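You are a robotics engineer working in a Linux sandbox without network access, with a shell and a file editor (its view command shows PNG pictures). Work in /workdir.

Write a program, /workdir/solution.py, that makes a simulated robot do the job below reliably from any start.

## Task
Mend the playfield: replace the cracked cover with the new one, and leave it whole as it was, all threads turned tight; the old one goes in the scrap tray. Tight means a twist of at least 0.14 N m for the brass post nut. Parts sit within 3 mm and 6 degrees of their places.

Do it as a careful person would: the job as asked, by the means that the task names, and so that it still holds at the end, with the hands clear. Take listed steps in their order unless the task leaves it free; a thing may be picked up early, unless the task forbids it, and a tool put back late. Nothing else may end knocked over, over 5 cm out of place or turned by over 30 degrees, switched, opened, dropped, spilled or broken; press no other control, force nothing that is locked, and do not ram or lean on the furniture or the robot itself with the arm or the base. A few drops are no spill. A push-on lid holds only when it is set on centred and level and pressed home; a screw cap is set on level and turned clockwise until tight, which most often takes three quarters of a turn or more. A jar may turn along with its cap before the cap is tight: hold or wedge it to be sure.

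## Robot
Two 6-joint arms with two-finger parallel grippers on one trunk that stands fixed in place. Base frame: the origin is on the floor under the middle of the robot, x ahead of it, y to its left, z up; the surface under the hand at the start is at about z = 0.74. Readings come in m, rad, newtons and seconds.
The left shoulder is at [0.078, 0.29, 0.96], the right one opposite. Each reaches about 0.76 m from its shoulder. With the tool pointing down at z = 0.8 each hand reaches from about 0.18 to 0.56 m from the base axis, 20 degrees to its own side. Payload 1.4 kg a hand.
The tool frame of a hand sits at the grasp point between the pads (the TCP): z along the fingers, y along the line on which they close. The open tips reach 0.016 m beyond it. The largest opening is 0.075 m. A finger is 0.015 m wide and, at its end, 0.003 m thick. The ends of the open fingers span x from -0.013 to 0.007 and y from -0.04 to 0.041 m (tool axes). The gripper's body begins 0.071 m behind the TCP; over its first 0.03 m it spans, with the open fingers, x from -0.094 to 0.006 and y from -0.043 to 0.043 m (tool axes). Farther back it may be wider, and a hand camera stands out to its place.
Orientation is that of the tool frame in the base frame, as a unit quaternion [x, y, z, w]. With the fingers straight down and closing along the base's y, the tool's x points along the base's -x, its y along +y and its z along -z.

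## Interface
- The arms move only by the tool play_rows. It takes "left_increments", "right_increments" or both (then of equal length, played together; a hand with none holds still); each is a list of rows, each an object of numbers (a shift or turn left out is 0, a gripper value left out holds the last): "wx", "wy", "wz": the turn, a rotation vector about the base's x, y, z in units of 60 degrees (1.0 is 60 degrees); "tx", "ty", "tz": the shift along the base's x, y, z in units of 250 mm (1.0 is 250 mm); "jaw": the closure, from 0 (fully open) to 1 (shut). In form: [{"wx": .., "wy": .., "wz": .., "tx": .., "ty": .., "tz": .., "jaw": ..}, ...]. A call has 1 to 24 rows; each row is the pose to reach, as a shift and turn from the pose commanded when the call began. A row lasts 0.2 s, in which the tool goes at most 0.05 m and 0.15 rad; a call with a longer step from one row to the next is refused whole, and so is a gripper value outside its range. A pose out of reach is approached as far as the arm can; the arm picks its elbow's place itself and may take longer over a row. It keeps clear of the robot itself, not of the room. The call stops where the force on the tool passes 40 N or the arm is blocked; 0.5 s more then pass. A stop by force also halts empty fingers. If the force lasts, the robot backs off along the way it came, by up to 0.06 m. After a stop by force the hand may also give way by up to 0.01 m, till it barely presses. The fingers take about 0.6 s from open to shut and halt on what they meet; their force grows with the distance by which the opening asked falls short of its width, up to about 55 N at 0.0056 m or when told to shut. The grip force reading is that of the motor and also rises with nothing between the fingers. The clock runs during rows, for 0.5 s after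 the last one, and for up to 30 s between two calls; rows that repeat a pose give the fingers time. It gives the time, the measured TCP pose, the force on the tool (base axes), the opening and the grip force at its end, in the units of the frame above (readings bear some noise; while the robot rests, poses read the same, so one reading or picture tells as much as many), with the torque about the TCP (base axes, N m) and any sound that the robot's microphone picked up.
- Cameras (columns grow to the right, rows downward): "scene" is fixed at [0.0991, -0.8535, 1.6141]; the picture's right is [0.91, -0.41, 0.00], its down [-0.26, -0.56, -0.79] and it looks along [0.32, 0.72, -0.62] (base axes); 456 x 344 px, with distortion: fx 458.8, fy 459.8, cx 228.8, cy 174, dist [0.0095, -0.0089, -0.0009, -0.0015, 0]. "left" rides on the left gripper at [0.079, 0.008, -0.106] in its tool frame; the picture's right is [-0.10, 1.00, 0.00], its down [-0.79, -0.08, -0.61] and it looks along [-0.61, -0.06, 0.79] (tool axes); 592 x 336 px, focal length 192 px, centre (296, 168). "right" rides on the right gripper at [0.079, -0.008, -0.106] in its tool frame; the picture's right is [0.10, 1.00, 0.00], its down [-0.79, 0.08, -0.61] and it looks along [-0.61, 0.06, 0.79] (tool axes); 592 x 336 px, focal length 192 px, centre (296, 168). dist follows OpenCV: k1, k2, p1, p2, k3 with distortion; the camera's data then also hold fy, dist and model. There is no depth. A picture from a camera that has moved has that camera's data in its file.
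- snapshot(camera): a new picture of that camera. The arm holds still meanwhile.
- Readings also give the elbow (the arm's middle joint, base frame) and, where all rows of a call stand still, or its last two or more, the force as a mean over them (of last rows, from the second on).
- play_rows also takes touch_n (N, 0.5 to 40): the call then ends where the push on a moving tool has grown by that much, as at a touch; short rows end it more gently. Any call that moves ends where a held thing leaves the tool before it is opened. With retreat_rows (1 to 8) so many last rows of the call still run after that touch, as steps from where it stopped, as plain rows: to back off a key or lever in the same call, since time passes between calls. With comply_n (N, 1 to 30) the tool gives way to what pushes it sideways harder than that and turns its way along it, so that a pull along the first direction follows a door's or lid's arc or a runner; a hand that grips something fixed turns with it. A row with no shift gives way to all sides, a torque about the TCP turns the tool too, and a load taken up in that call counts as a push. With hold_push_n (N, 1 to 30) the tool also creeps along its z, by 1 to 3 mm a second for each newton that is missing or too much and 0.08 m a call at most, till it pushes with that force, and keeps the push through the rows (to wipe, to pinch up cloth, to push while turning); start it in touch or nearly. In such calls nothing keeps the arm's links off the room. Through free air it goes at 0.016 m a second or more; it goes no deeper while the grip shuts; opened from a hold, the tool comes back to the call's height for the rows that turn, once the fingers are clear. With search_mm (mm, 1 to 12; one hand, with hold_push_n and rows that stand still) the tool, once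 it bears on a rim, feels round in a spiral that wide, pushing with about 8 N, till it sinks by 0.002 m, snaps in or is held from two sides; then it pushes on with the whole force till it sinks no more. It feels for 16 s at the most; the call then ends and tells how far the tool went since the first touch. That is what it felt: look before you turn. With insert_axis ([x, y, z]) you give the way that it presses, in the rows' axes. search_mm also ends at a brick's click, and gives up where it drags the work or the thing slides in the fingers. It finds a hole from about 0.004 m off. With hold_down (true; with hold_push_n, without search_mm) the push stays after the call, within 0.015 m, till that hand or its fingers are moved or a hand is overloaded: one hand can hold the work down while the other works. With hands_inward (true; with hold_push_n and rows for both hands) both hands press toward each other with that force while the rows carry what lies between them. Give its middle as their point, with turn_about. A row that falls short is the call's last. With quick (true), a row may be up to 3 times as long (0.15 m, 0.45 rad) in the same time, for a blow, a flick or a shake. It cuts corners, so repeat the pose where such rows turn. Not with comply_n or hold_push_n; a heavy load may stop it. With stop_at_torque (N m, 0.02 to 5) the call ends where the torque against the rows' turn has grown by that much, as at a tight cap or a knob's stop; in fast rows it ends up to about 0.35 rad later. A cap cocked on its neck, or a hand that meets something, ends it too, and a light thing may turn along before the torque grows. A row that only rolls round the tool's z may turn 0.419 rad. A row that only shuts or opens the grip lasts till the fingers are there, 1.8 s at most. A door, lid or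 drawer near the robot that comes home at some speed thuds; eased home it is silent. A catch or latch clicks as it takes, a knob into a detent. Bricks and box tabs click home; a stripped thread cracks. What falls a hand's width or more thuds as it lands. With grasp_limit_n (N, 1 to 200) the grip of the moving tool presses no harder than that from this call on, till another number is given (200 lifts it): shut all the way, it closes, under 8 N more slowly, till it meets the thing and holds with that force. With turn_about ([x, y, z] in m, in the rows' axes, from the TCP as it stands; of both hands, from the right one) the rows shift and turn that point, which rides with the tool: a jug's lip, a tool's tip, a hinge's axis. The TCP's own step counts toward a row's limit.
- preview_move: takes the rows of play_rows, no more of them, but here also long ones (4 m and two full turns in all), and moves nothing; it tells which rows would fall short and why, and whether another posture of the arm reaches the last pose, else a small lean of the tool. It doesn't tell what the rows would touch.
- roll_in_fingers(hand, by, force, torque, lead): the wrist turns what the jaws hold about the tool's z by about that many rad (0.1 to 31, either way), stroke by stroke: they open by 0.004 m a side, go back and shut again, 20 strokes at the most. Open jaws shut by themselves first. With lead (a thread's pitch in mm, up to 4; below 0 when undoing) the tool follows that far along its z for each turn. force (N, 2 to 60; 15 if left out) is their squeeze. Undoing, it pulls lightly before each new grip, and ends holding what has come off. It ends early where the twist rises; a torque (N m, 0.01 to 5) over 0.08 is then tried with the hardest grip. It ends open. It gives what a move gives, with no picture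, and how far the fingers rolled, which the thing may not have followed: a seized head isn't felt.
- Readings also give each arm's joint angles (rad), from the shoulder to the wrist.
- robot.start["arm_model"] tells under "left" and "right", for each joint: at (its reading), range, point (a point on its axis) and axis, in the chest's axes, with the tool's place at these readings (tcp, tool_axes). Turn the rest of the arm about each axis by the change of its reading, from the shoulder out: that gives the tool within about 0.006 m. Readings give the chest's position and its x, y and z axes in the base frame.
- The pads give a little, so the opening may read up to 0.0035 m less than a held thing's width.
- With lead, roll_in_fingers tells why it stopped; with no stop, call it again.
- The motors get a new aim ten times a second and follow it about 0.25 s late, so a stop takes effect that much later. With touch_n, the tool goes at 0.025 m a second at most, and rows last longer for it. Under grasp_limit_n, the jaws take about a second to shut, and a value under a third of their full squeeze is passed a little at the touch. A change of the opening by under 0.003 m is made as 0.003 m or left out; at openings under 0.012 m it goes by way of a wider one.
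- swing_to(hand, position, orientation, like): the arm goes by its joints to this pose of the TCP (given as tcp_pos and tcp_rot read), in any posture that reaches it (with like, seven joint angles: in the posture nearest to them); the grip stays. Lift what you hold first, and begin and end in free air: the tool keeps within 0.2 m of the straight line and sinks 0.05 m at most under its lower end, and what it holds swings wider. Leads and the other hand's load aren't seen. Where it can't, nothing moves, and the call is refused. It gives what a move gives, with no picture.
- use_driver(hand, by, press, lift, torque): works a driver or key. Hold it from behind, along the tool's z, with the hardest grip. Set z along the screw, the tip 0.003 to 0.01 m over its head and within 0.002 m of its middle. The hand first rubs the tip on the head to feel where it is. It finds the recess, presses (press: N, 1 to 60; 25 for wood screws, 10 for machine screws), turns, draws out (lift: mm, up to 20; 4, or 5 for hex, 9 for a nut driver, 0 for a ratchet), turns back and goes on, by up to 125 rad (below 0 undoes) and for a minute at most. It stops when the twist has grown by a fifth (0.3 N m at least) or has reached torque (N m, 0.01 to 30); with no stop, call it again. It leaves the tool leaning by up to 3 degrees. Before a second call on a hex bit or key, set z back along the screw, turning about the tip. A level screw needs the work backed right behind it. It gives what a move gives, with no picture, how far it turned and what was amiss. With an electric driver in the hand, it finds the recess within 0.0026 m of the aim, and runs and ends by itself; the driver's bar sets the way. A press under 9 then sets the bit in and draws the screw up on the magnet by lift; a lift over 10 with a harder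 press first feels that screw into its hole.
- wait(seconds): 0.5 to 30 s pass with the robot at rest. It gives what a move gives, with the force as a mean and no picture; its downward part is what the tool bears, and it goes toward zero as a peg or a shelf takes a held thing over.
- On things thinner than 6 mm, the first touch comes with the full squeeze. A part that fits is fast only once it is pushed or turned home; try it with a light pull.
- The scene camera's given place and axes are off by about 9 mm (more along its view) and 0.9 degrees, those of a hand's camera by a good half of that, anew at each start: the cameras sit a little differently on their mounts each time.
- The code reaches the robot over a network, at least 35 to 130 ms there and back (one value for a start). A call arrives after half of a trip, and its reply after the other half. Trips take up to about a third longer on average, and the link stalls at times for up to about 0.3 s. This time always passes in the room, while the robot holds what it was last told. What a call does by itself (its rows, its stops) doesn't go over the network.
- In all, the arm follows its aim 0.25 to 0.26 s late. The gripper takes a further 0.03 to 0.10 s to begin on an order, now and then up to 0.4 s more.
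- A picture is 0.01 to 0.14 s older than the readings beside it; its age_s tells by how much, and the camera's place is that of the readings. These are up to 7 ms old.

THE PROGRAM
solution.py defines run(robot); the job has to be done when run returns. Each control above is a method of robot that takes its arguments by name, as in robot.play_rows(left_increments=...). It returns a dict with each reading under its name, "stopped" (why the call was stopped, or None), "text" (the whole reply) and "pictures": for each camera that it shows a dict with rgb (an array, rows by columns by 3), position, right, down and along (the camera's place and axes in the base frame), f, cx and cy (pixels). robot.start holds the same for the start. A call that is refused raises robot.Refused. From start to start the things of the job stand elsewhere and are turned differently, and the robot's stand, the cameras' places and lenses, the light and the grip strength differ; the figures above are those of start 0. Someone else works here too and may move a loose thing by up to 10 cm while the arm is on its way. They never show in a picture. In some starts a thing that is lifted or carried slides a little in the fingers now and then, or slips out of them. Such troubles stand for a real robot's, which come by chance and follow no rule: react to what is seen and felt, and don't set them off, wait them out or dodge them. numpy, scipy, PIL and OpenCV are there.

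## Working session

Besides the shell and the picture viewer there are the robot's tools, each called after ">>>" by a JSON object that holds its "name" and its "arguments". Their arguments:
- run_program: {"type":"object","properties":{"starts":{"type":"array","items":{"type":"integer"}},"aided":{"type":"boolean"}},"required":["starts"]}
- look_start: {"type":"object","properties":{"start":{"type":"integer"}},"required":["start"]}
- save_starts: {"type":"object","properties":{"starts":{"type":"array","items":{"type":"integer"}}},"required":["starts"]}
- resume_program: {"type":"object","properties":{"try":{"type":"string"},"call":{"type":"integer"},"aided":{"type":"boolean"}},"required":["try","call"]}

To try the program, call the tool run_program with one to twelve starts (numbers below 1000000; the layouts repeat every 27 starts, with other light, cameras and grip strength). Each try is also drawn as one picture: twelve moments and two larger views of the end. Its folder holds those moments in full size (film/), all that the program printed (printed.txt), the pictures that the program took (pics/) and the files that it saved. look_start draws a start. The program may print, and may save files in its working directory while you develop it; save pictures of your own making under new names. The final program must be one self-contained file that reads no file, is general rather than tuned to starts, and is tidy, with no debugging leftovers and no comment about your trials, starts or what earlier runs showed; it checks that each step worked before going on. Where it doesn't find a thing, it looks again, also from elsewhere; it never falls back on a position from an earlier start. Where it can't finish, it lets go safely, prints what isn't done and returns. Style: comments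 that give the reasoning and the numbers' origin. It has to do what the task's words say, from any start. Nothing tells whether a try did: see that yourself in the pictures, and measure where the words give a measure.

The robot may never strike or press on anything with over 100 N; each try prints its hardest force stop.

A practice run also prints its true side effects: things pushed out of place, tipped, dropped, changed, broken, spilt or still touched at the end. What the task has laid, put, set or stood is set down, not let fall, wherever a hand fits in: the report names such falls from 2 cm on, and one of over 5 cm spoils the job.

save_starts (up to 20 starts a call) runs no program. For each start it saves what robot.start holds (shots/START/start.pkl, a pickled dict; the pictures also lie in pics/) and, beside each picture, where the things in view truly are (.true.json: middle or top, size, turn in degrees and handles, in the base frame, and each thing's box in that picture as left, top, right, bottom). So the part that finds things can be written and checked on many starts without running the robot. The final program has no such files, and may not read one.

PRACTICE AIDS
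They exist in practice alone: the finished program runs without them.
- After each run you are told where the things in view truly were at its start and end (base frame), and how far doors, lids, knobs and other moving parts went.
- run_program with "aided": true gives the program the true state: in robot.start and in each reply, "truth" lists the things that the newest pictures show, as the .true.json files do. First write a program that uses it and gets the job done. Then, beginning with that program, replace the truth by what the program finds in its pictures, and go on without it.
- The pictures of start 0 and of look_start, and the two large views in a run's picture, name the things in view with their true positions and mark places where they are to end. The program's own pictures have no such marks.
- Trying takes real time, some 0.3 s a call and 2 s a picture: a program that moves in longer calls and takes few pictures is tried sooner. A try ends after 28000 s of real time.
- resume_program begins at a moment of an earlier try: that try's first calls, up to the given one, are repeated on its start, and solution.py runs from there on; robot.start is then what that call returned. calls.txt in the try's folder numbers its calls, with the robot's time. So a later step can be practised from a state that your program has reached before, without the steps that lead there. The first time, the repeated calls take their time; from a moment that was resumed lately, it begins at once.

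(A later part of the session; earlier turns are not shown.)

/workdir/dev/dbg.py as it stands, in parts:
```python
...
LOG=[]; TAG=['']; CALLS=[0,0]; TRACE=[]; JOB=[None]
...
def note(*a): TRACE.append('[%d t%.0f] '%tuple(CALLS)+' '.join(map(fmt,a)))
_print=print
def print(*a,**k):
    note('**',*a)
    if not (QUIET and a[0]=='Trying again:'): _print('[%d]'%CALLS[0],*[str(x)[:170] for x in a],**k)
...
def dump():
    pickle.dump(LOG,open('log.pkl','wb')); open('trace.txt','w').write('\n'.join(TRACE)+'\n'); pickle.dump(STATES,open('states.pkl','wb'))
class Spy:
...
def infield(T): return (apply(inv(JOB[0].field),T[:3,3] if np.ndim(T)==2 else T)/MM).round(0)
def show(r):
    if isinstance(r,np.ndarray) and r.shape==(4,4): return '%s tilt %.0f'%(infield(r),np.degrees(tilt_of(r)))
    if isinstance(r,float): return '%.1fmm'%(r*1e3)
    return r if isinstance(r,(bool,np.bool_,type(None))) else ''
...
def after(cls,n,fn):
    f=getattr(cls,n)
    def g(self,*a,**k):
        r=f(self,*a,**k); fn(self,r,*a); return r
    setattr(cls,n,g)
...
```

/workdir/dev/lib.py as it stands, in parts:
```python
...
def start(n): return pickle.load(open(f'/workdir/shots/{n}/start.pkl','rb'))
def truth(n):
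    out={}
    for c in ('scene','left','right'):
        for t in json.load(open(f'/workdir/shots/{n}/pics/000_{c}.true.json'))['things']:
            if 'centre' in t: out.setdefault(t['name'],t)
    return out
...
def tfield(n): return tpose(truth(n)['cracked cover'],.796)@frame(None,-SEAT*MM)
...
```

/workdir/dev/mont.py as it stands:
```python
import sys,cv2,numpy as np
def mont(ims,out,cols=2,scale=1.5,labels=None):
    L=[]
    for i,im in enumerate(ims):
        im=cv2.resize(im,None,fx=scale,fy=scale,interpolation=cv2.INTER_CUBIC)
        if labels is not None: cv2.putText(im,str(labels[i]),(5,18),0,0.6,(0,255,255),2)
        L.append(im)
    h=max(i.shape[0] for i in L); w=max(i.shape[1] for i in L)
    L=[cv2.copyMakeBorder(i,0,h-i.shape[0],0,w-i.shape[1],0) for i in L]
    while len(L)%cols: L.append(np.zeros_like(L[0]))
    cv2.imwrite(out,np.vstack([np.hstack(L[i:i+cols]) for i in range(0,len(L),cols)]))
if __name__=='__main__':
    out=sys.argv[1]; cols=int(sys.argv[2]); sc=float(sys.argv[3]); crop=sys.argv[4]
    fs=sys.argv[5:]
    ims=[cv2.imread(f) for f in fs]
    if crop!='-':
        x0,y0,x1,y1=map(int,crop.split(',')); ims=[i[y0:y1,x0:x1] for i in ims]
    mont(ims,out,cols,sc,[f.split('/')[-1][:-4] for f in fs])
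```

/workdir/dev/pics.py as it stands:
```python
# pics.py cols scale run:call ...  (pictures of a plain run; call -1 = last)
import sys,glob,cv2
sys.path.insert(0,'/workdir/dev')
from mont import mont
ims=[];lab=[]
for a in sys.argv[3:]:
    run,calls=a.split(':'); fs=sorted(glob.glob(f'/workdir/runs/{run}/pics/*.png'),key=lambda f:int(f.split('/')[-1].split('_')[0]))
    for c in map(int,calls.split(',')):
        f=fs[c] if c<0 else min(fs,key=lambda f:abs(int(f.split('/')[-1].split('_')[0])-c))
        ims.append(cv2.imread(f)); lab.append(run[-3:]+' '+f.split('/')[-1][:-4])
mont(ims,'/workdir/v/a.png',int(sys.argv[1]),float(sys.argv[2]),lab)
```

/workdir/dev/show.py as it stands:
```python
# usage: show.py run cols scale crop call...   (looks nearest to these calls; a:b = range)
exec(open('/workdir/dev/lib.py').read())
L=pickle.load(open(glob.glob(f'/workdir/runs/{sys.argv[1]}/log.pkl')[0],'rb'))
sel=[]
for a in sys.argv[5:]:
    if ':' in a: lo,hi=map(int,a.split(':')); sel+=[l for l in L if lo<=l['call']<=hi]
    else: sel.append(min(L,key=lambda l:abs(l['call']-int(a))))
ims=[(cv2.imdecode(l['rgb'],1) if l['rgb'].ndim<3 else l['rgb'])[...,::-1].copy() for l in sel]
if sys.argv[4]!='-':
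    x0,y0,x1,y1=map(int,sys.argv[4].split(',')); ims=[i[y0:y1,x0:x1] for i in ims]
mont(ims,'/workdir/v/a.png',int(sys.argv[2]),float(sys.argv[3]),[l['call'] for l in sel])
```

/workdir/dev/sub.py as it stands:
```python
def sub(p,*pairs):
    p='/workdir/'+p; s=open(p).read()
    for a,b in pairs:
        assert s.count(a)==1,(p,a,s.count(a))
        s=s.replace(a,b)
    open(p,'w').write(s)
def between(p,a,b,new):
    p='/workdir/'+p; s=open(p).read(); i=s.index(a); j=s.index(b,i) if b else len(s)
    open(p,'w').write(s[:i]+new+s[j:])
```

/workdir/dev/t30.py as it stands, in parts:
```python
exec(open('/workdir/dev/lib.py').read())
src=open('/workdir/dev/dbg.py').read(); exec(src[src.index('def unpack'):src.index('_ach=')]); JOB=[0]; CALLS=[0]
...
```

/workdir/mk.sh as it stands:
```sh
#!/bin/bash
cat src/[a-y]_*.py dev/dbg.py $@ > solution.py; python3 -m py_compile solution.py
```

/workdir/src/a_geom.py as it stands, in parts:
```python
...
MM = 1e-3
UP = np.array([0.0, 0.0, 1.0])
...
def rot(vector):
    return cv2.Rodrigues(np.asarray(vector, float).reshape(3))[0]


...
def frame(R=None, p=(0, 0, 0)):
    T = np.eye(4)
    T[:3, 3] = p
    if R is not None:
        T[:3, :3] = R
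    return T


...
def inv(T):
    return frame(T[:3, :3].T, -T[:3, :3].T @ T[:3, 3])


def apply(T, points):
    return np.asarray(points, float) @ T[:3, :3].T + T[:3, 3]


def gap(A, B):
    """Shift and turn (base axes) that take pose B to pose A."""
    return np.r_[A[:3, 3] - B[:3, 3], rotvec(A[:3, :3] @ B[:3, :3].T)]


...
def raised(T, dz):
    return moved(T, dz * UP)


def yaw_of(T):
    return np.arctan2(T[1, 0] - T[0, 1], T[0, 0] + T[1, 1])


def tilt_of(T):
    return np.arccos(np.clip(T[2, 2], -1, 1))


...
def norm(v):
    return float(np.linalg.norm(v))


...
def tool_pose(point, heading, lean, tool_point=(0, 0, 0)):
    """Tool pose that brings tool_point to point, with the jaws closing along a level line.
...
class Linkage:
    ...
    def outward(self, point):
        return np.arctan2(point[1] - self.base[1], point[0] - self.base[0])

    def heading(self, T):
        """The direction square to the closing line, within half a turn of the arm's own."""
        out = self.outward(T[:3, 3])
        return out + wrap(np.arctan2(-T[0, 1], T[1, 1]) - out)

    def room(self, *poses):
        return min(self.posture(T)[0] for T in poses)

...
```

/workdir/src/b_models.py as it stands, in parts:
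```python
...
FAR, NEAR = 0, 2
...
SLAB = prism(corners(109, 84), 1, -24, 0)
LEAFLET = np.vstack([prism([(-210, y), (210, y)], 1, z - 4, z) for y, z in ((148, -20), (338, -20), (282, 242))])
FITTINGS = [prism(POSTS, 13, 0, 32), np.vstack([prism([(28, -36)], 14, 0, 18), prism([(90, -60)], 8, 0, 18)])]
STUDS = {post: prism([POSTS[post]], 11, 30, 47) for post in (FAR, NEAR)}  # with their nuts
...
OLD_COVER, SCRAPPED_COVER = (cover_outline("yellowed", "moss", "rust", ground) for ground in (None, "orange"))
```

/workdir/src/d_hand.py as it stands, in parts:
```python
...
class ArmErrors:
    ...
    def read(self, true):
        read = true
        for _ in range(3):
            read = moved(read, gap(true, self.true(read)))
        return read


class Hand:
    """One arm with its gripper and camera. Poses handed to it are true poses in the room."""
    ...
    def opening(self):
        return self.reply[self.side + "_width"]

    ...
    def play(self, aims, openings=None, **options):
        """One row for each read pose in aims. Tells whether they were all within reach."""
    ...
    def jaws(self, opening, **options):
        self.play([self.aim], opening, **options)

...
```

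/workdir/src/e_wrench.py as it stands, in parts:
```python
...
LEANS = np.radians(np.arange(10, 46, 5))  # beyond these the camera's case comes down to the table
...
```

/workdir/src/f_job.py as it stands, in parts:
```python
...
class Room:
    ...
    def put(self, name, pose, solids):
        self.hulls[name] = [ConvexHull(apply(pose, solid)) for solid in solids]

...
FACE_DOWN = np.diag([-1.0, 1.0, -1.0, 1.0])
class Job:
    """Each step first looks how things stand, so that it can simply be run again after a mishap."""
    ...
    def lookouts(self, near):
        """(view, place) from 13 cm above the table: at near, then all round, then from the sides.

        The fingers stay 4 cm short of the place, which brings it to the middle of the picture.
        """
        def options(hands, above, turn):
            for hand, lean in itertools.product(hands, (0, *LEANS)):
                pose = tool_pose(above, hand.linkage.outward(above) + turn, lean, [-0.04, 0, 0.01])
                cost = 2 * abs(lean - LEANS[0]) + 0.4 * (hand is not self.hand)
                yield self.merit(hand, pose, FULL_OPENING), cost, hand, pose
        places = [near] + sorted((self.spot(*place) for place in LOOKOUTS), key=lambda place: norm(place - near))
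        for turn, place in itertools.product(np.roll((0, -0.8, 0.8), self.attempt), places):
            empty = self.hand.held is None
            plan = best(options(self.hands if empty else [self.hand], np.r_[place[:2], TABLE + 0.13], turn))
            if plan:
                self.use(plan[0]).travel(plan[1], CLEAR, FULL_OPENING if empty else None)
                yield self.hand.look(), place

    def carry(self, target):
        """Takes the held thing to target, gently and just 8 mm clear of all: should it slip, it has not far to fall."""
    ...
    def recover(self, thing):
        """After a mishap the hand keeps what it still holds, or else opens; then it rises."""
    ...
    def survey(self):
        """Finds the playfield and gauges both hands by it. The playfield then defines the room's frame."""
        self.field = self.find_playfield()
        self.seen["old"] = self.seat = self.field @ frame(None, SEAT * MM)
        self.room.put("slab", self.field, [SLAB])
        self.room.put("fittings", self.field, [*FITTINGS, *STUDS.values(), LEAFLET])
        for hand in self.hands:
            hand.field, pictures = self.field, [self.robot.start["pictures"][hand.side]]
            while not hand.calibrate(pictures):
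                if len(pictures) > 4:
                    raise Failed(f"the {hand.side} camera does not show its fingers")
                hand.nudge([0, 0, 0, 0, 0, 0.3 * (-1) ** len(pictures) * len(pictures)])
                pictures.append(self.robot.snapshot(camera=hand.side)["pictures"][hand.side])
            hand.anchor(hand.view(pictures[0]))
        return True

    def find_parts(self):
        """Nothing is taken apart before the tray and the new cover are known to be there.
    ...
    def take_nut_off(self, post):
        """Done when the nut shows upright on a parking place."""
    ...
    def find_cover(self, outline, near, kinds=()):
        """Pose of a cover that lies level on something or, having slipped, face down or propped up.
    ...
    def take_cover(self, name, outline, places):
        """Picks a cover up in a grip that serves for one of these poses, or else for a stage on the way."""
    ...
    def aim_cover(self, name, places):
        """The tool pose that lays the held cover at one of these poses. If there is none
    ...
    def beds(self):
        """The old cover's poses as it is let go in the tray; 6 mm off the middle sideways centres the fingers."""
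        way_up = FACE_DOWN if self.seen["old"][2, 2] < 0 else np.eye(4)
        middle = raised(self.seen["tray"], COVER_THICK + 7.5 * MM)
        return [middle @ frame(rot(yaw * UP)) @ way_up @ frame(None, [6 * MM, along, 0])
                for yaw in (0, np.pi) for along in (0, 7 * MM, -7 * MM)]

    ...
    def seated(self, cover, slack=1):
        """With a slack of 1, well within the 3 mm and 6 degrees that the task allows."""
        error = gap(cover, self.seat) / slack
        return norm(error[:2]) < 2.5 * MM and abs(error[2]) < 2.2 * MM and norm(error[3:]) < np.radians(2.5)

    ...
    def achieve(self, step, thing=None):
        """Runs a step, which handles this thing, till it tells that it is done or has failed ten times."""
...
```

View /workdir/v/a.png

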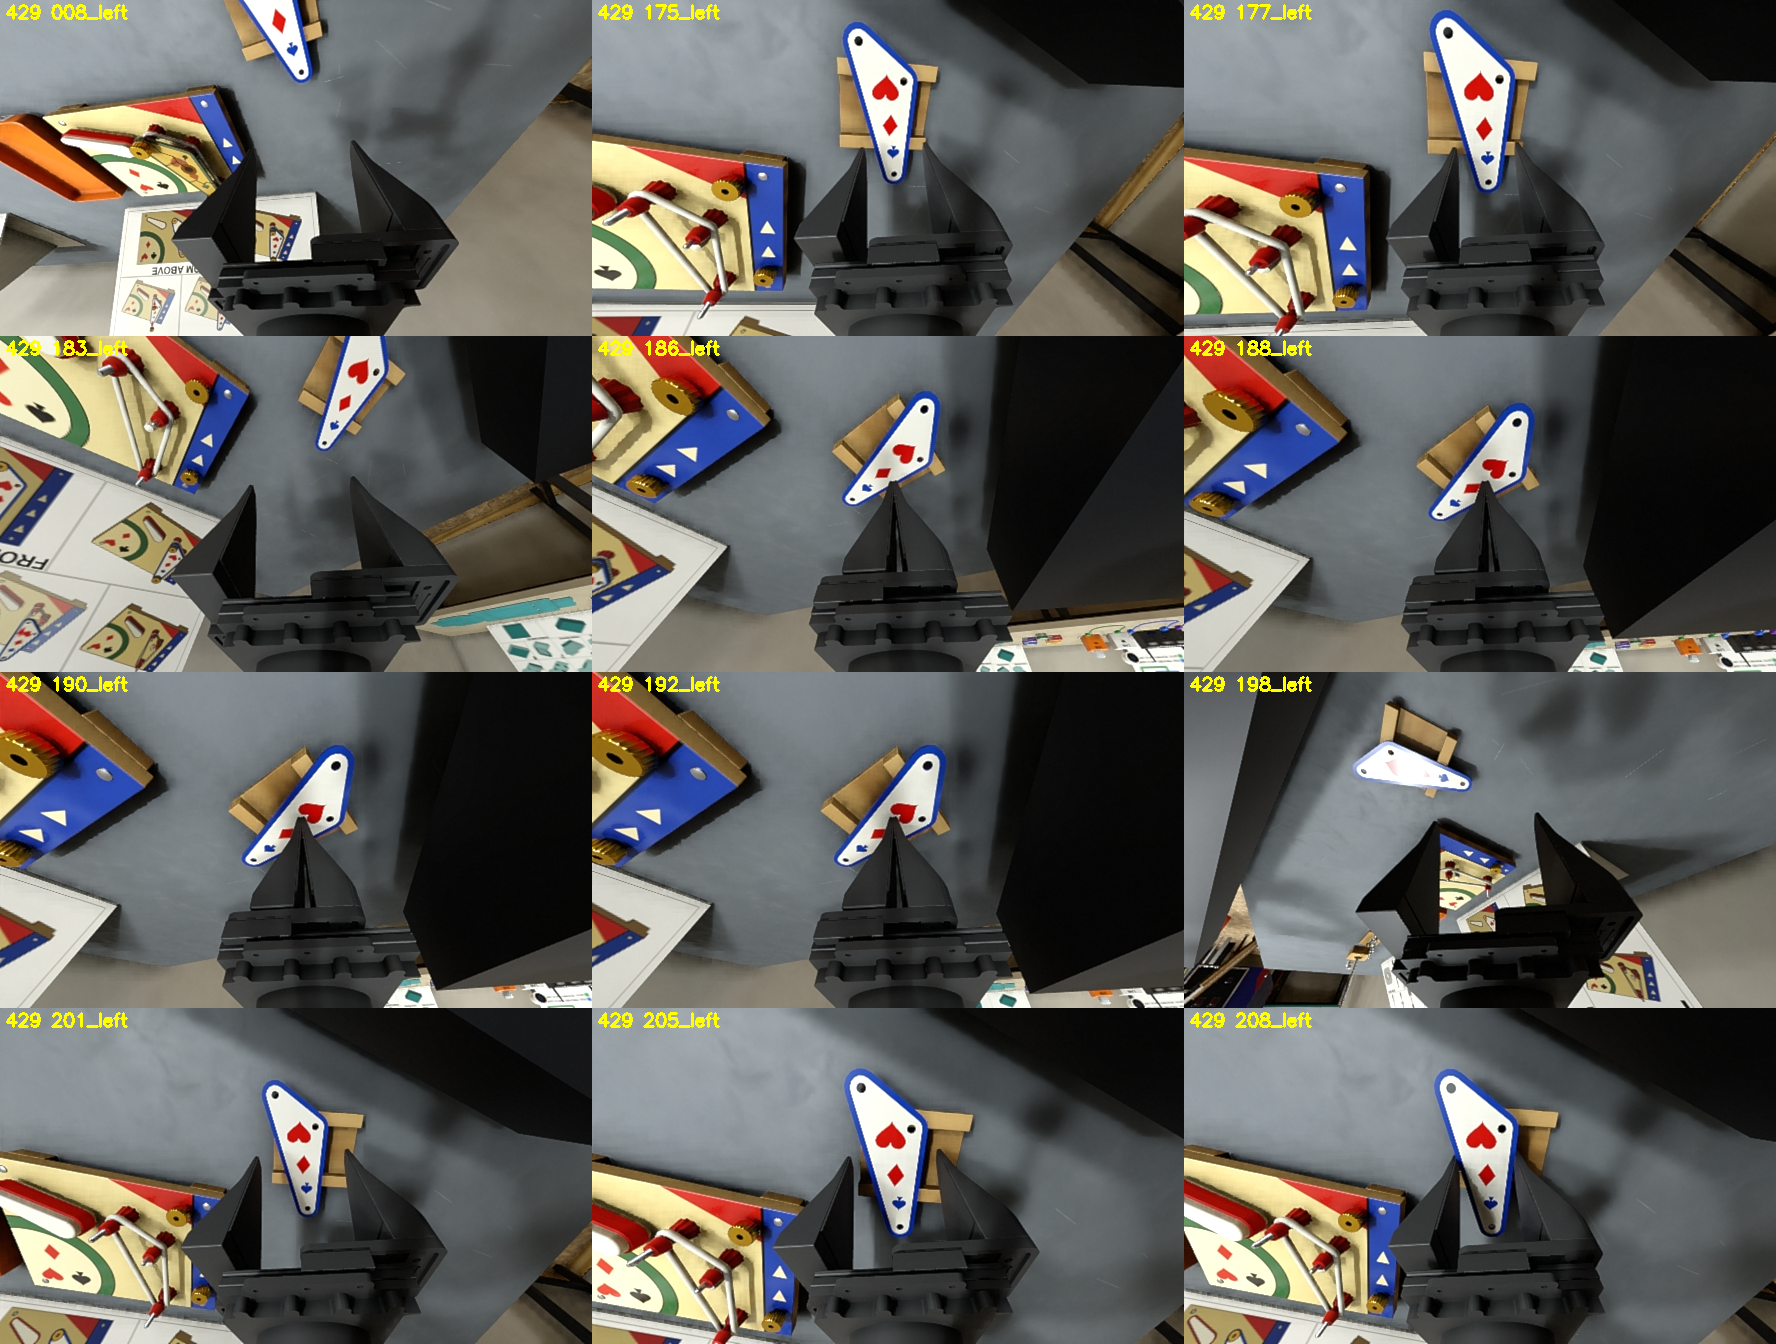

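```bash
cd /workdir
cat >> dev/dbg.py <<'E'
def _yw(s,T): return round(np.degrees(yaw_of(inv(s.field)@T)))
after(Job,'find_new_cover',lambda s,r,*a: note('   new',s.hand.side,LOG[-1]['n'],show(s.seen['new']),_yw(s,s.seen['new']),'rest',('rest' in s.seen) and (show(s.seen['rest']),_yw(s,s.seen['rest']))))
E
cat > dev/e19.py <<'E'
# the job up to the fitted new cover
def exp(robot):
    job=Job(robot)
    for st in [(job.survey,),(job.find_parts,),(lambda: job.take_nut_off(NEAR), NEAR),(lambda: job.take_nut_off(FAR), FAR),(job.scrap_old_cover,"old"),(job.fit_new_cover,"new")]:
        if not job.achieve(*st): print('FAIL'); break
def run(robot):
    try: exp(Spy(robot))
    except Exception: _print(traceback.format_exc()[-350:])
    dump()
E
./mk.sh dev/e19.py; python3 dev/pics.py 3 1.0 036_start406:-1,-4,-12 036_start412:-1,-4,-12; ls runs/036_start412/pics | grep png | sed -n '24,34p' | tr '\n' ' '
```

```text
147_left.png 149_left.png 157_right.png 159_right.png 163_left.png 166_left.png 168_left.png 170_left.png 173_left.png 175_left.png 177_left.png 
```

>>> {"name": "run_program", "arguments": {"starts": [429], "aided": true}}

```text
start 429: the program ran to its end; ended at 668 s after 250 calls; force stops 0; side effects: none; picture: runs/037_start429/film.png
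truly, at the start (base frame, m): new cover middle [0.249, 0.313, 0.755], turned -70.0 degrees; brass post nut middle [0.472, 0.226, 0.803], turned -78.0 degrees; brass post nut middle [0.374, 0.169, 0.803], turned -78.0 degrees; cracked cover middle [0.423, 0.197, 0.794], turned -78.0 degrees; scrap top [0.465, -0.034, 0.744], turned -78.0 degrees; cover rest middle [0.24, 0.316, 0.747], turned -70.0 degrees; scrap tray middle [0.465, -0.034, 0.752], turned -78.0 degrees; long shooter spring middle [0.502, -0.292, 0.784], turned -78.0 degrees
truly, at the end (base frame, m): new cover middle [0.422, 0.197, 0.794], turned -78.0 degrees; brass post nut middle [0.45, 0.266, 0.772], turned -142.0 degrees; brass post nut middle [0.349, 0.219, 0.772], turned -139.0 degrees; cracked cover middle [0.463, -0.025, 0.745], turned 101.0 degrees; scrap top [0.465, -0.034, 0.744], turned -78.0 degrees; cover rest middle [0.24, 0.316, 0.747], turned -70.0 degrees; scrap tray middle [0.465, -0.034, 0.752], turned -78.0 degrees; playfield leaflet middle [0.663, 0.211, 0.873], turned -78.0 degrees; brass shooter collar middle [0.522, -0.39, 0.755], turned -78.0 degrees; short barrel spring middle [0.512, -0.341, 0.759], turned -78.0 degrees; long shooter spring middle [0.502, -0.292, 0.784], turned -78.0 degrees; spring peg block middle [0.512, -0.341, 0.75], turned -78.0 degrees; shooter housing middle [0.581, -0.674, 0.762], turned -78.0 degrees
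[114] Trying again: the left hand lost what it held
[130] Trying again: the fingers did not fit round a cover
[144] Trying again: the left hand does not get to its place
[160] Trying again: the fingers did not fit round a cover
[176] Trying again: the fingers did not fit round a cover
[192] Trying again: the fingers did not fit round a cover
[227] Trying again: a cover is not where it was
```

View /workdir/v/a.png

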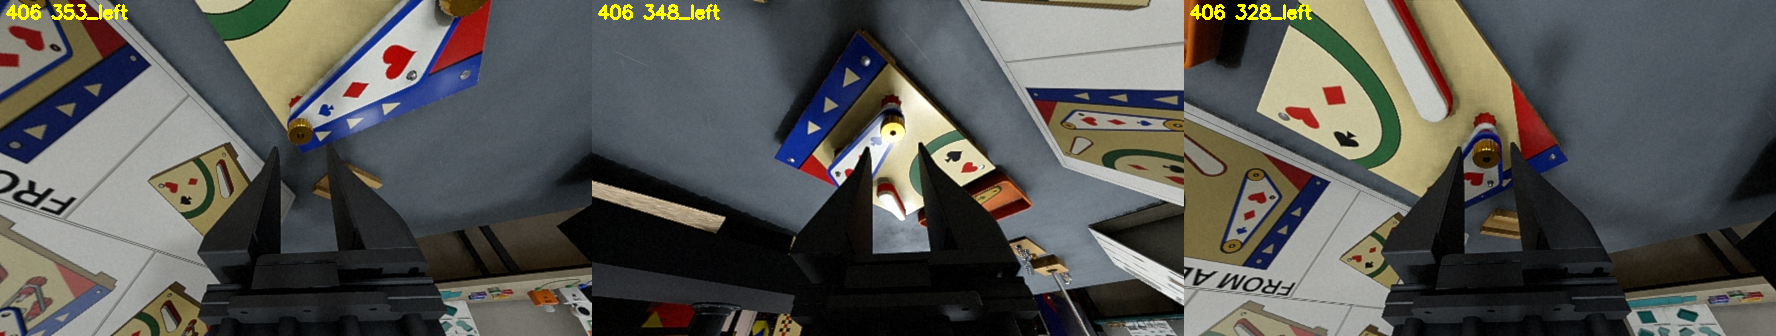

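```bash
cd /workdir; grep -v ">>\|calibrate\|tray\|pulls\|wrench\|look_over" runs/037_start429/trace.txt | sed 's/ t[0-9]*\] */] /; s/Trying again: //; s/  */ /g' | cut -c1-170; python3 dev/pics.py 3 1.0 036_start406:-6,-8,-9
```

```text
[6] new left 317 [-183. -141. -7.] tilt 2 8 rest ('[-183. -141. -7.] tilt 0', 8)
[14] approach [ 0.7 -2.4 -0.7]
[50] lower [-72. -66. -2.] tilt 0
[52] park_nut [-72. -66. 0.] tilt 0 lean 10
[61] approach [ 0.8 -0.4 -0.5]
[97] lower [-96. 45. -2.] tilt 0
[99] park_nut [-96. 45. 0.] tilt 0 lean 10
[110] approach [ 1.6 0.6 -41. ] [ -0.6 -0.2 -15.1] [ 0.8 -0.7 0.5]
[113] held True [-4. -9.2 8.2] [ 132.3 -111.7 -11.7]
[113] take_cover left lean 10 held [-4. -9.2 8.2] w 0.044
[114] !! play_rows ['ed in row 5 (left hand): the held thing left the tool; the commanded pose is now the measured one']
[114] ** the left hand lost what it held
[128] approach [ 0.8 0.1 -36.4] [ -0.3 0.8 -14.5] [-0.1 0.5 -6. ] [-0.2 0.5 -5.9]
[128] DRAG [-9. 2. 15.] [-3. 40.] left
[130] ** the fingers did not fit round a cover
[141] !! play_rows ["ed in row 2 (left hand): the force on the tool changed by as much as was asked; the commanded pose now lies on the row's line, as far along as the to
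[144] approach [ 1. 1.2 -35.8] [ 0.7 -0.3 -18.9] [ -3.1 -2.7 -17.9] [ -3.3 -2.7 -17.8]
[144] ** the left hand does not get to its place
[158] approach [ -0.6 1.6 -38.1] [ 2. -0.5 -14.6] [-0.2 0.6 -5.2] [-0.3 0.6 -5.1]
[158] DRAG [-7. -2. 16.] [-3. 40.] left
[160] ** the fingers did not fit round a cover
[174] approach [ -0.8 -0.2 -39.7] [ 1.1 -0.4 -11.8] [ 0.1 -0.2 -4.4] [ 0. -0.2 -4.3]
[174] DRAG [ 8. 8. 21.] [17. 36.] left
[176] ** the fingers did not fit round a cover
[190] approach [ 2.1 -1.5 -36. ] [ -0.5 -0.7 -14.4] [-0.3 0.3 -4.4] [-0.4 0.2 -4.2]
[190] DRAG [-1. 11. 17.] [-3. 40.] left
[192] ** the fingers did not fit round a cover
[204] approach [ 0.5 1.8 -44.5] [ 1.5 -1.1 -13.3] [-1. -0.5 0.2]
[207] held True [16.3 9.2 4.9] [14.9 16.8 80.3]
[207] take_cover left lean 11 held [16.3 9.2 4.9] w 0.037
[209] held True [16.3 9.2 5. ] [14.9 16.7 80.4]
[212] lower [192. 2. -11.] tilt 180
[223] new right 93 [-171. -158. 11.] tilt 4 11 rest ('[-186. -145. -7.] tilt 0', 8)
[227] approach
[227] ** a cover is not where it was
[231] new left 268 [-183. -141. -8.] tilt 1 9 rest ('[-186. -145. -7.] tilt 0', 8)
[237] approach [ -2.8 -1.3 -38.6] [ -0.1 0.2 -14.7] [ 0.2 1.1 -0.8]
[240] held True [-4.5 -8.9 7. ] [-128.7 110.6 -17.5]
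[240] take_cover left lean 15 held [-4.5 -8.9 7. ] w 0.045
[242] held True [-4.5 -8.9 7. ] [-128.8 110.8 -17.7]
[244] held True [-4.5 -8.9 7. ] [-128.8 110.6 -17.5]
[244] approach [-0.5 -1.5 -6.4] [-0.5 0.1 -1.9]
[246] held True [-4.5 -8.9 7.1] [-129. 110.9 -17.4]
[250] new left 386 [-35. 5. 32.] tilt 0 0 rest ('[-186. -145. -7.] tilt 0', 8)
```

View /workdir/v/a.png

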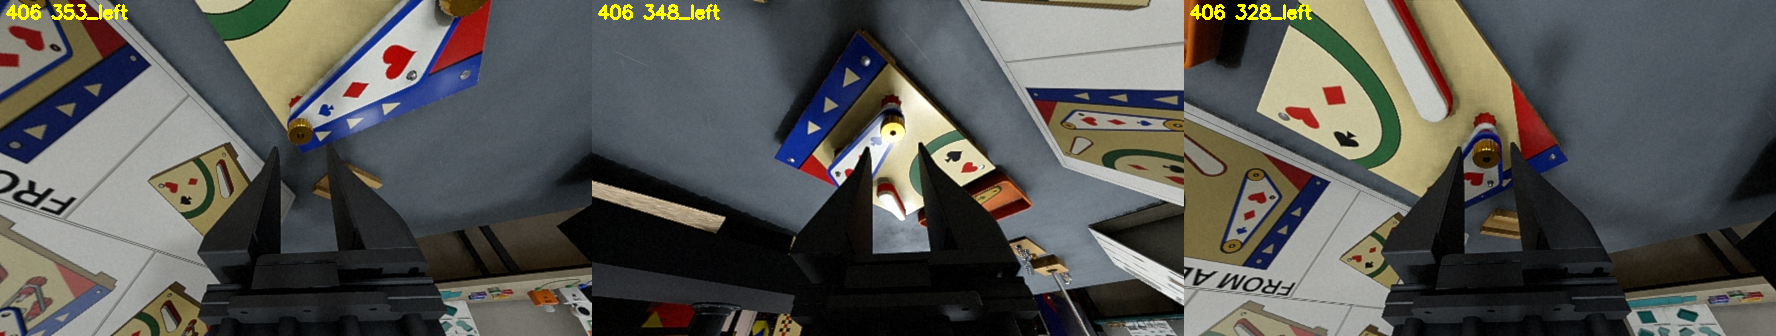

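```bash
cd /workdir; python3 dev/show.py 037_start429 3 1.0 - 118 120 134 144 148 164 180 196 204; cat dev/e13.py
```

```text
# injected cover drops along the nominal way
BUD={'old':1,'new':1}; NOM={}
def tcov(job,name):
    if job.robot.stale: return 'stale'
    return [(infield(apply(job.W,t['centre'])).tolist(),round(t['yaw']),round(t['tilt'])) for t in job.robot.truth or [] if t['name']==dict(old='cracked cover',new='new cover')[name]]
_carry=Job.carry; _move=Hand.move
def carry(job,target):
    name='old' if TAG[0]=='scrap_old_cover' else 'new'; h=job.hand
    if h.shape is COVER and BUD[name]>0 and norm(gap(target,h.goal())[:2])>.1:
        BUD[name]-=1; far=RNG[0].uniform(.04,.09)
        def move(self,*poses,**k):
            Hand.move=_move; poses=[p for p in poses if norm(gap(p,poses[0])[:2])<far]
            _move(self,*poses,step=.015,rest=0); note('DROP',name,infield(self.pose()@self.held))
            self.play([self.aim]*2,self.opening()+.010); self.jaws(0); self.jaws(0)
        Hand.move=move
    return _carry(job,target)
Job.carry=carry
after(Job,'find_cover',lambda s,r,*a: hasattr(s,'W') and note('   found',infield(r).tolist(),round(np.degrees(yaw_of(r))),round(np.degrees(tilt_of(r))),'true',tcov(s,'old' if a[0] is OLD_COVER else 'new')))
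after(Job,'drag_cover',lambda s,r,*a: note('   dragged'))
after(Job,'stages',lambda s,r,*a: note('   stages',len(r)))
RNG=[None]
def exp(robot):
    job=Job(robot); job.survey(); job.find_parts()
    RNG[0]=np.random.default_rng(int(robot.start['left_tcp_pos'][0]*1e5)); NOM.update(old=job.seat,new=job.seen['new'])
    for post in (NEAR,FAR): job.achieve(lambda: job.take_nut_off(post),post)
    print('RESULT old',job.achieve(job.scrap_old_cover,'old'),BUD)
    job.achieve(job.withdraw)
    print('RESULT new',job.achieve(job.fit_new_cover,'new'),BUD)
    job.achieve(job.withdraw)
def run(robot):
    try: exp(Spy(robot))
    except Exception: _print(traceback.format_exc()[-350:])
    dump()
QUIET=True
def run(robot):
    RNG[0]=np.random.default_rng(int(robot.start['left_tcp_pos'][0]*1e5))
    try: work(Spy(robot))
    except Exception: _print(traceback.format_exc()[-350:])
    dump()
```

View /workdir/v/a.png

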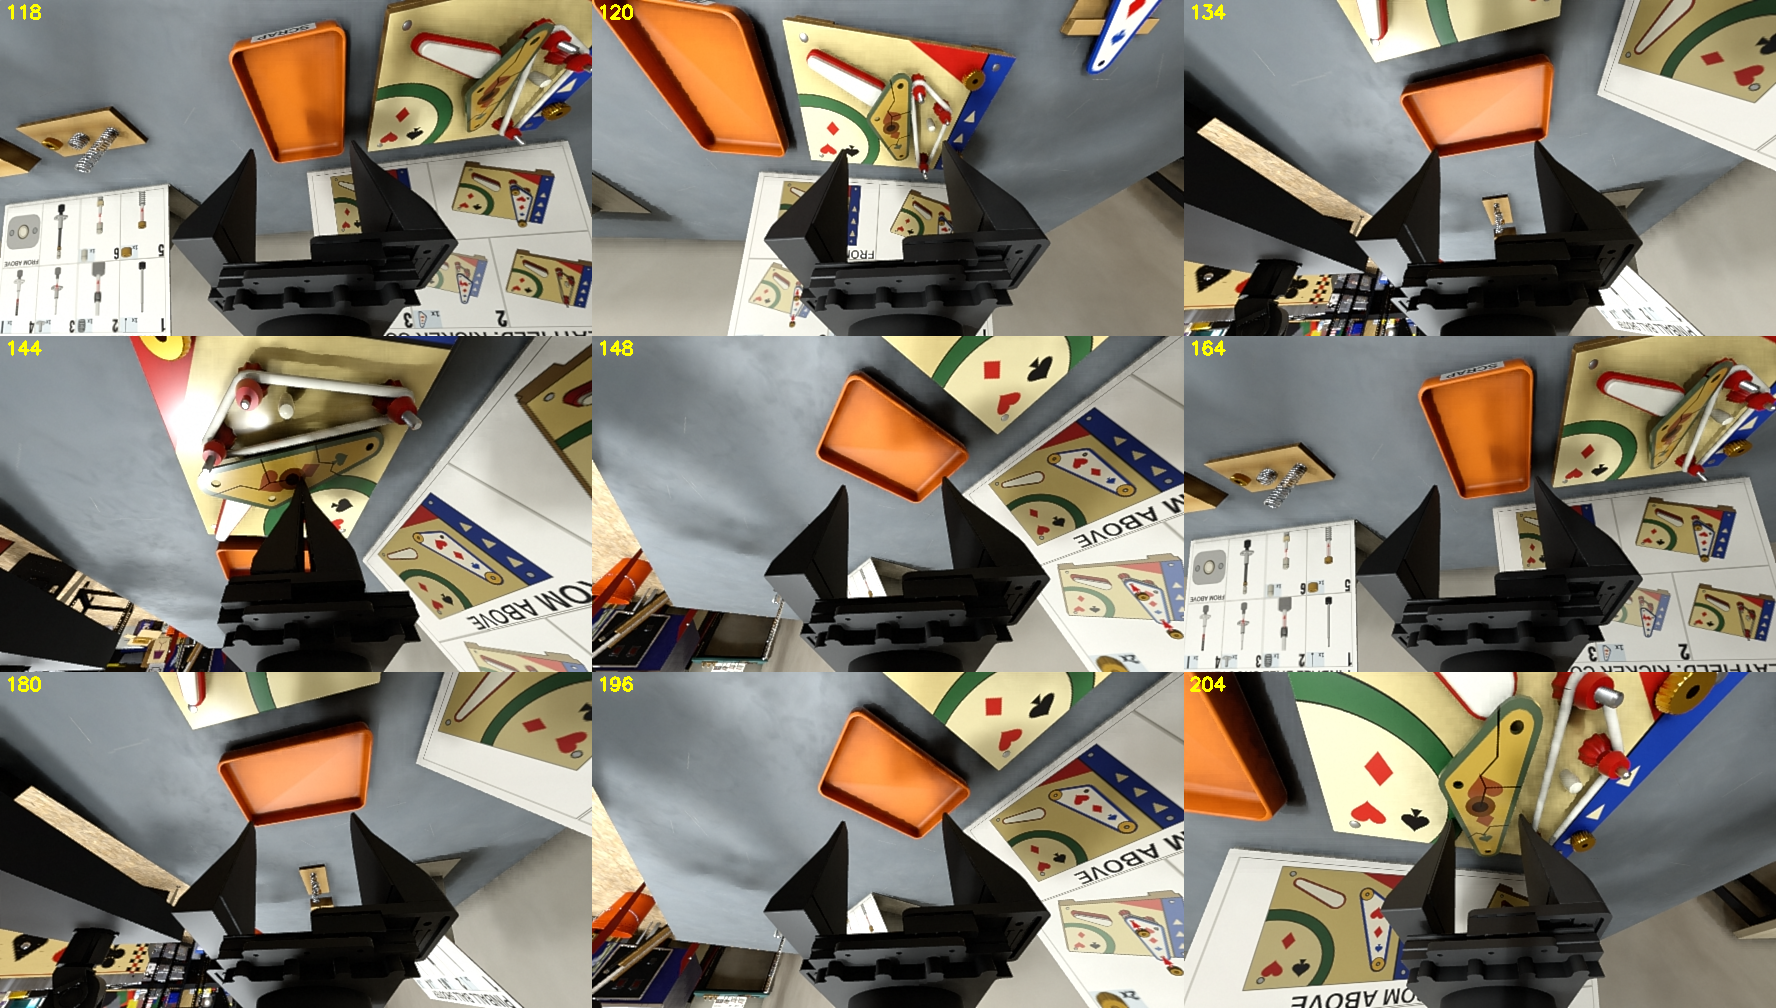

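```bash
cd /workdir; cat > /tmp/ed.py <<'E'
exec(open('/workdir/dev/sub.py').read())
sub('src/f_job.py',
('''        The fingers stay 4 cm short of the place, which brings it to the middle of the picture.
''','''        The fingers stay 4 cm short of the place, which brings it to the middle of the picture. The hand
        at work has learnt its errors best, so it rather turns aside than leaves the look to the other one.
'''),
('''            for hand, lean in itertools.product(hands, (0, *LEANS)):
                pose = tool_pose(above, hand.linkage.outward(above) + turn, lean, [-0.04, 0, 0.01])
                cost = 2 * abs(lean - LEANS[0]) + 0.4 * (hand is not self.hand)
''','''            for hand, aside, lean in itertools.product(hands, (0, 0.8, -0.8), (0, *LEANS)):
                pose = tool_pose(above, hand.linkage.outward(above) + turn + aside, lean, [-0.04, 0, 0.01])
                cost = 2 * abs(lean - LEANS[0]) + 0.3 * abs(aside) + 0.8 * (hand is not self.hand)
'''))
E
python3 /tmp/ed.py
cat > dev/t31.py <<'E'
# which hand/heading the first lookout takes for the new cover, the seat and the tray in all layouts
exec(open('/workdir/dev/lib.py').read())
class R: Refused=Exception
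class Stop(Exception): pass
for n in range(27):
    r=R(); r.start=start(n); job=Job(r); job.field=tfield(n); job.room.put("slab", job.field, [SLAB]); job.room.put("fittings", job.field, [*FITTINGS, *STUDS.values(), LEAFLET])
    T=truth(n); out=[]
    for name in ('new cover','cracked cover','scrap tray'):
      for h in job.hands[:1 if name=='new cover' else 2]:
        if name not in T: continue
        p=np.array(T[name]['centre']); job.hand=h
        def use(hand):
            def tr(pose,*a): out.append('%s>%s%+.0f/%.0f%s'%(h.side[0],hand.side[0],np.degrees(hand.linkage.heading(pose)-hand.linkage.outward(p)),np.degrees(np.arccos(-pose[2,2])),'' if norm(apply(pose,[-.04,0,.01])[:2]-p[:2])<.01 else '!')); raise Stop
            hand.travel=tr; return hand
        job.use=use
        try: next(job.lookouts(p))
        except Stop: pass
    print(n,*out,end=' | ' if n%2==0 else '\n')
E
python3 dev/t31.py
```

```text
0 l>l+0/10 l>l+0/10 r>r+0/20 l>r+0/10 r>r+0/10 | 1 l>l+0/10 l>l+0/10 r>r+0/20 l>r+0/10 r>r+0/10
2 l>l-46/10 l>l+0/10 r>r-0/20 l>r+0/10 r>r+0/10 | 3 l>l-0/10 l>l+0/10 r>l+0/10 l>l+0/25 r>r+0/15
4 l>l-0/10 l>l+0/10 r>r-0/20 l>r-0/10 r>r-0/10 | 5 l>l-0/10 l>l+0/10 r>r+0/20 l>r-0/10 r>r-0/10
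6 l>l+0/10 l>l+0/10 r>r+0/10 l>r-0/10 r>r-0/10 | 7 l>l+46/10 l>l+0/10 r>r+0/30 l>l+0/25 r>r+0/10
8 l>l-46/10 l>l+0/10 r>r+0/30 l>l+0/25 r>r+0/10 | 9 l>l-46/10 l>l+0/10 r>r+0/20 l>r+0/10 r>r+0/10
10 l>l+0/10 l>l+0/10 r>l+0/10 l>l+0/35 r>r+0/20 | 11 l>l-46/10 l>l+0/10 r>r-0/10 l>r+0/10 r>r+0/10
12 l>l-0/10 l>l+0/10 r>r-0/20 l>r+0/10 r>r+0/10 | 13 l>l+0/10 l>l+0/15 r>r+0/10 l>r-0/10 r>r-0/10
14 l>l+0/10 l>l+0/10 r>r+0/10 l>r+0/10 r>r+0/10 | 15 l>l-46/10 l>l+0/10 r>r-0/20 l>r+0/10 r>r+0/10
16 l>l+0/10 l>l-0/15 r>r+0/10 l>r+0/10 r>r+0/10 | 17 l>l+0/10 l>l+0/10 r>r-0/20 l>r+0/10 r>r+0/10
18 l>l+0/10 l>l-0/10 r>r+0/20 l>r+0/10 r>r+0/10 | 19 l>l+46/10 l>l+0/10 r>r+0/30 l>l-0/25 r>r+0/10
20 l>l+0/10 l>l+0/10 r>r+0/20 l>r+0/10 r>r+0/10 | 21 l>l+0/10 l>l+0/10 r>r-0/20 l>r+0/10 r>r+0/10
22 l>l+0/10 l>l+0/10 r>r-0/10 l>r-0/10 r>r-0/10 | 23 l>l-0/10 l>l+0/10 r>r-0/20 l>r+0/10 r>r+0/10
24 l>r-0/35 l>l+0/10 r>l+0/10 l>l-0/15 r>r+0/10 | 25 l>l-0/10 l>l+0/10 r>r+0/30 l>l+0/25 r>r+0/10
26 l>l-0/10 l>l+0/10 r>r-0/20 l>r+0/10 r>r+0/10 | 
```

```bash
cd /workdir; sed -i 's/itertools.product(hands, (0, 0.8, -0.8), (0, \*LEANS))/itertools.product(hands, (0, 0.6, -0.6, 1.2, -1.2), (0, *LEANS))/' src/f_job.py; python3 dev/t31.py | grep -o '[0-9]* l>[lr][^ ]*' | grep -v '^0 l>l+0/10$' | awk '{printf "%s ",$0}' | cut -c1-900; echo; python3 dev/t31.py | tail -2
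cat > dev/e20.py <<'E'
# repeated injected drops of the old cover on its way from the seat to the tray
RNG=[None]; _move=Hand.move
class Done(Exception): pass
def drop(job,target):
    far=RNG[0].uniform(.025,.085)
    def move(self,*poses,**k):
        Hand.move=_move; poses=[p for p in poses if norm(gap(p,poses[0])[:2])<far]
        _move(self,*poses,step=.015,rest=0); note('DROP',infield(self.pose()@self.held))
        self.play([self.aim]*2,self.opening()+.010); self.jaws(0); self.jaws(0)
    Hand.move=move
    job.carry(raised(target,.04))
def exp(robot):
    job=Job(robot); job.survey(); job.find_parts(); out=[]; T=[None]
    for post in (NEAR,FAR): job.achieve(lambda: job.take_nut_off(post),post)
    RNG[0]=np.random.default_rng(int(robot.start['left_tcp_pos'][0]*1e5)); first=[None]
    def take():
        if job.hand.held is None:
            try: cover=job.find_cover(OLD_COVER,job.seen['old'][:3,3])
            except Failed: out.append('NF'); raise Done
            if first[0] is None: first[0]=cover
            job.seen['old']=job.seat if job.seated(cover,2) else cover; job.take_cover('old',OLD_COVER,job.beds())
        T[0]=job.aim_cover('old',job.beds()); return T[0] is not None
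    try:
        if not job.achieve(take,'old'): raise Done
        for k in range(5):
            try: drop(job,T[0])
            except Failed: job.recover('old')
            first[0]=None; ok=job.achieve(take,'old')
            out.append('%s t%.0f:%s w%.0f|'%(infield(first[0]).astype(int).tolist(),np.degrees(tilt_of(first[0])),job.attempt if ok else 'FAIL',job.hand.opening()/MM))
            if not ok: break
            if k<4:
                c=raised(job.seat,.02)@(FACE_DOWN if job.seen['old'][2,2]<0 else np.eye(4))
                c=max((c@frame(rot(a*UP))@inv(job.hand.held) for a in (0,np.pi)),key=lambda p:min(job.hand.room(p),.1))
                try: job.carry(c)
                except Failed:
                    out.append('real'); job.recover('old')
                    if not job.achieve(take,'old'): out.append('FAIL'); break
    except Done: pass
    print(' '.join(out).replace(', ',','))
def run(robot):
    try: exp(Spy(robot))
    except Exception: _print(traceback.format_exc()[-350:])
    dump()
QUIET=True
E
./mk.sh dev/e20.py
```

```text
 l>l+0/10 20 l>r+0/10 1 l>l+0/10  l>l+0/10 20 l>r+0/10 2 l>l-34/10  l>l+0/10 20 l>r+0/10 3 l>l-0/10  l>l+0/10 10 l>l+0/25 4 l>l-0/10  l>l+0/10 20 l>r-0/10 5 l>l-0/10  l>l+0/10 20 l>r-0/10 6 l>l+0/10  l>l+0/10 10 l>r-0/10 7 l>l-34/10  l>l+0/10 30 l>l+0/25 8 l>l+69/10  l>l+0/10 30 l>l+0/25 9 l>l-34/10  l>l+0/10 20 l>r+0/10 10 l>l+0/10  l>l+0/10 10 l>l+0/35 11 l>l-34/10  l>l+0/10 10 l>r+0/10 12 l>l-0/10  l>l+0/10 20 l>r+0/10 13 l>l+0/10  l>l+0/15 10 l>r-0/10 14 l>l+0/10  l>l+0/10 10 l>r+0/10 15 l>l-34/10  l>l+0/10 20 l>r+0/10 16 l>l+0/10  l>l-0/15 10 l>r+0/10 17 l>l+0/10  l>l+0/10 20 l>r+0/10 18 l>l-34/10  l>l-0/10 20 l>r+0/10 19 l>l+34/10  l>l+0/10 30 l>l-0/25 20 l>l+0/10  l>l+0/10 20 l>r+0/10 21 l>l+0/10  l>l+0/10 20 l>r+0/10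 22 l>l-34/10  l>l+0/10 10 l>r-0/10 23 l>l-0/10  l>l+0/10 20 l>r+0/10 24 l>l+69/10  l>l+0/10 10 l>l-0/15 25 l>l-0/10  l>l+0/10 30 l>l+0/25 26 l>l-0/10  l>l+0/10 20 l>

24 l>l+69/10 l>l+0/10 r>l+0/10 l>l-0/15 r>r+0/10 | 25 l>l-0/10 l>l+0/10 r>r+0/30 l>l+0/25 r>r+0/10
26 l>l-0/10 l>l+0/10 r>r-0/20 l>r+0/10 r>r+0/10 | 
```

>>> {"name": "run_program", "arguments": {"starts": [429], "aided": true}}

```text
start 429: the program ran to its end; ended at 681 s after 270 calls; force stops 0; side effects: sl cracked is still touched; picture: runs/038_start429/film.png
truly, at the start (base frame, m): new cover middle [0.249, 0.313, 0.755], turned -70.0 degrees; brass post nut middle [0.472, 0.226, 0.803], turned -78.0 degrees; brass post nut middle [0.374, 0.169, 0.803], turned -78.0 degrees; cracked cover middle [0.423, 0.197, 0.794], turned -78.0 degrees; scrap top [0.465, -0.034, 0.744], turned -78.0 degrees; cover rest middle [0.24, 0.316, 0.747], turned -70.0 degrees; scrap tray middle [0.465, -0.034, 0.752], turned -78.0 degrees; long shooter spring middle [0.502, -0.292, 0.784], turned -78.0 degrees
truly, at the end (base frame, m): new cover middle [0.249, 0.313, 0.755], turned -70.0 degrees; brass post nut middle [0.45, 0.264, 0.772], turned -141.0 degrees; brass post nut middle [0.347, 0.219, 0.772], turned -148.0 degrees; cracked cover middle [0.438, 0.14, 0.788], turned -113.0 degrees; scrap top [0.465, -0.034, 0.744], turned -78.0 degrees; scrap tray middle [0.465, -0.034, 0.752], turned -78.0 degrees; playfield leaflet middle [0.663, 0.211, 0.873], turned -78.0 degrees; cover rest middle [0.24, 0.316, 0.747], turned -70.0 degrees; shooter rod middle [0.55, -0.527, 0.841], turned -78.0 degrees; brass shooter collar middle [0.522, -0.39, 0.755], turned -78.0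 degrees; short barrel spring middle [0.512, -0.341, 0.759], turned -78.0 degrees; long shooter spring middle [0.502, -0.292, 0.784], turned -78.0 degrees; spring peg block middle [0.512, -0.341, 0.75], turned -78.0 degrees; shooter housing middle [0.581, -0.674, 0.762], turned -78.0 degrees
[270] [35,9,16] t16:0 w44| real [82,22,3] t0:0 w43| [5,5,17] t29:1 w32| real [25,37,13] t12:0 w38| [11,6,17] t29:2 w32|
```

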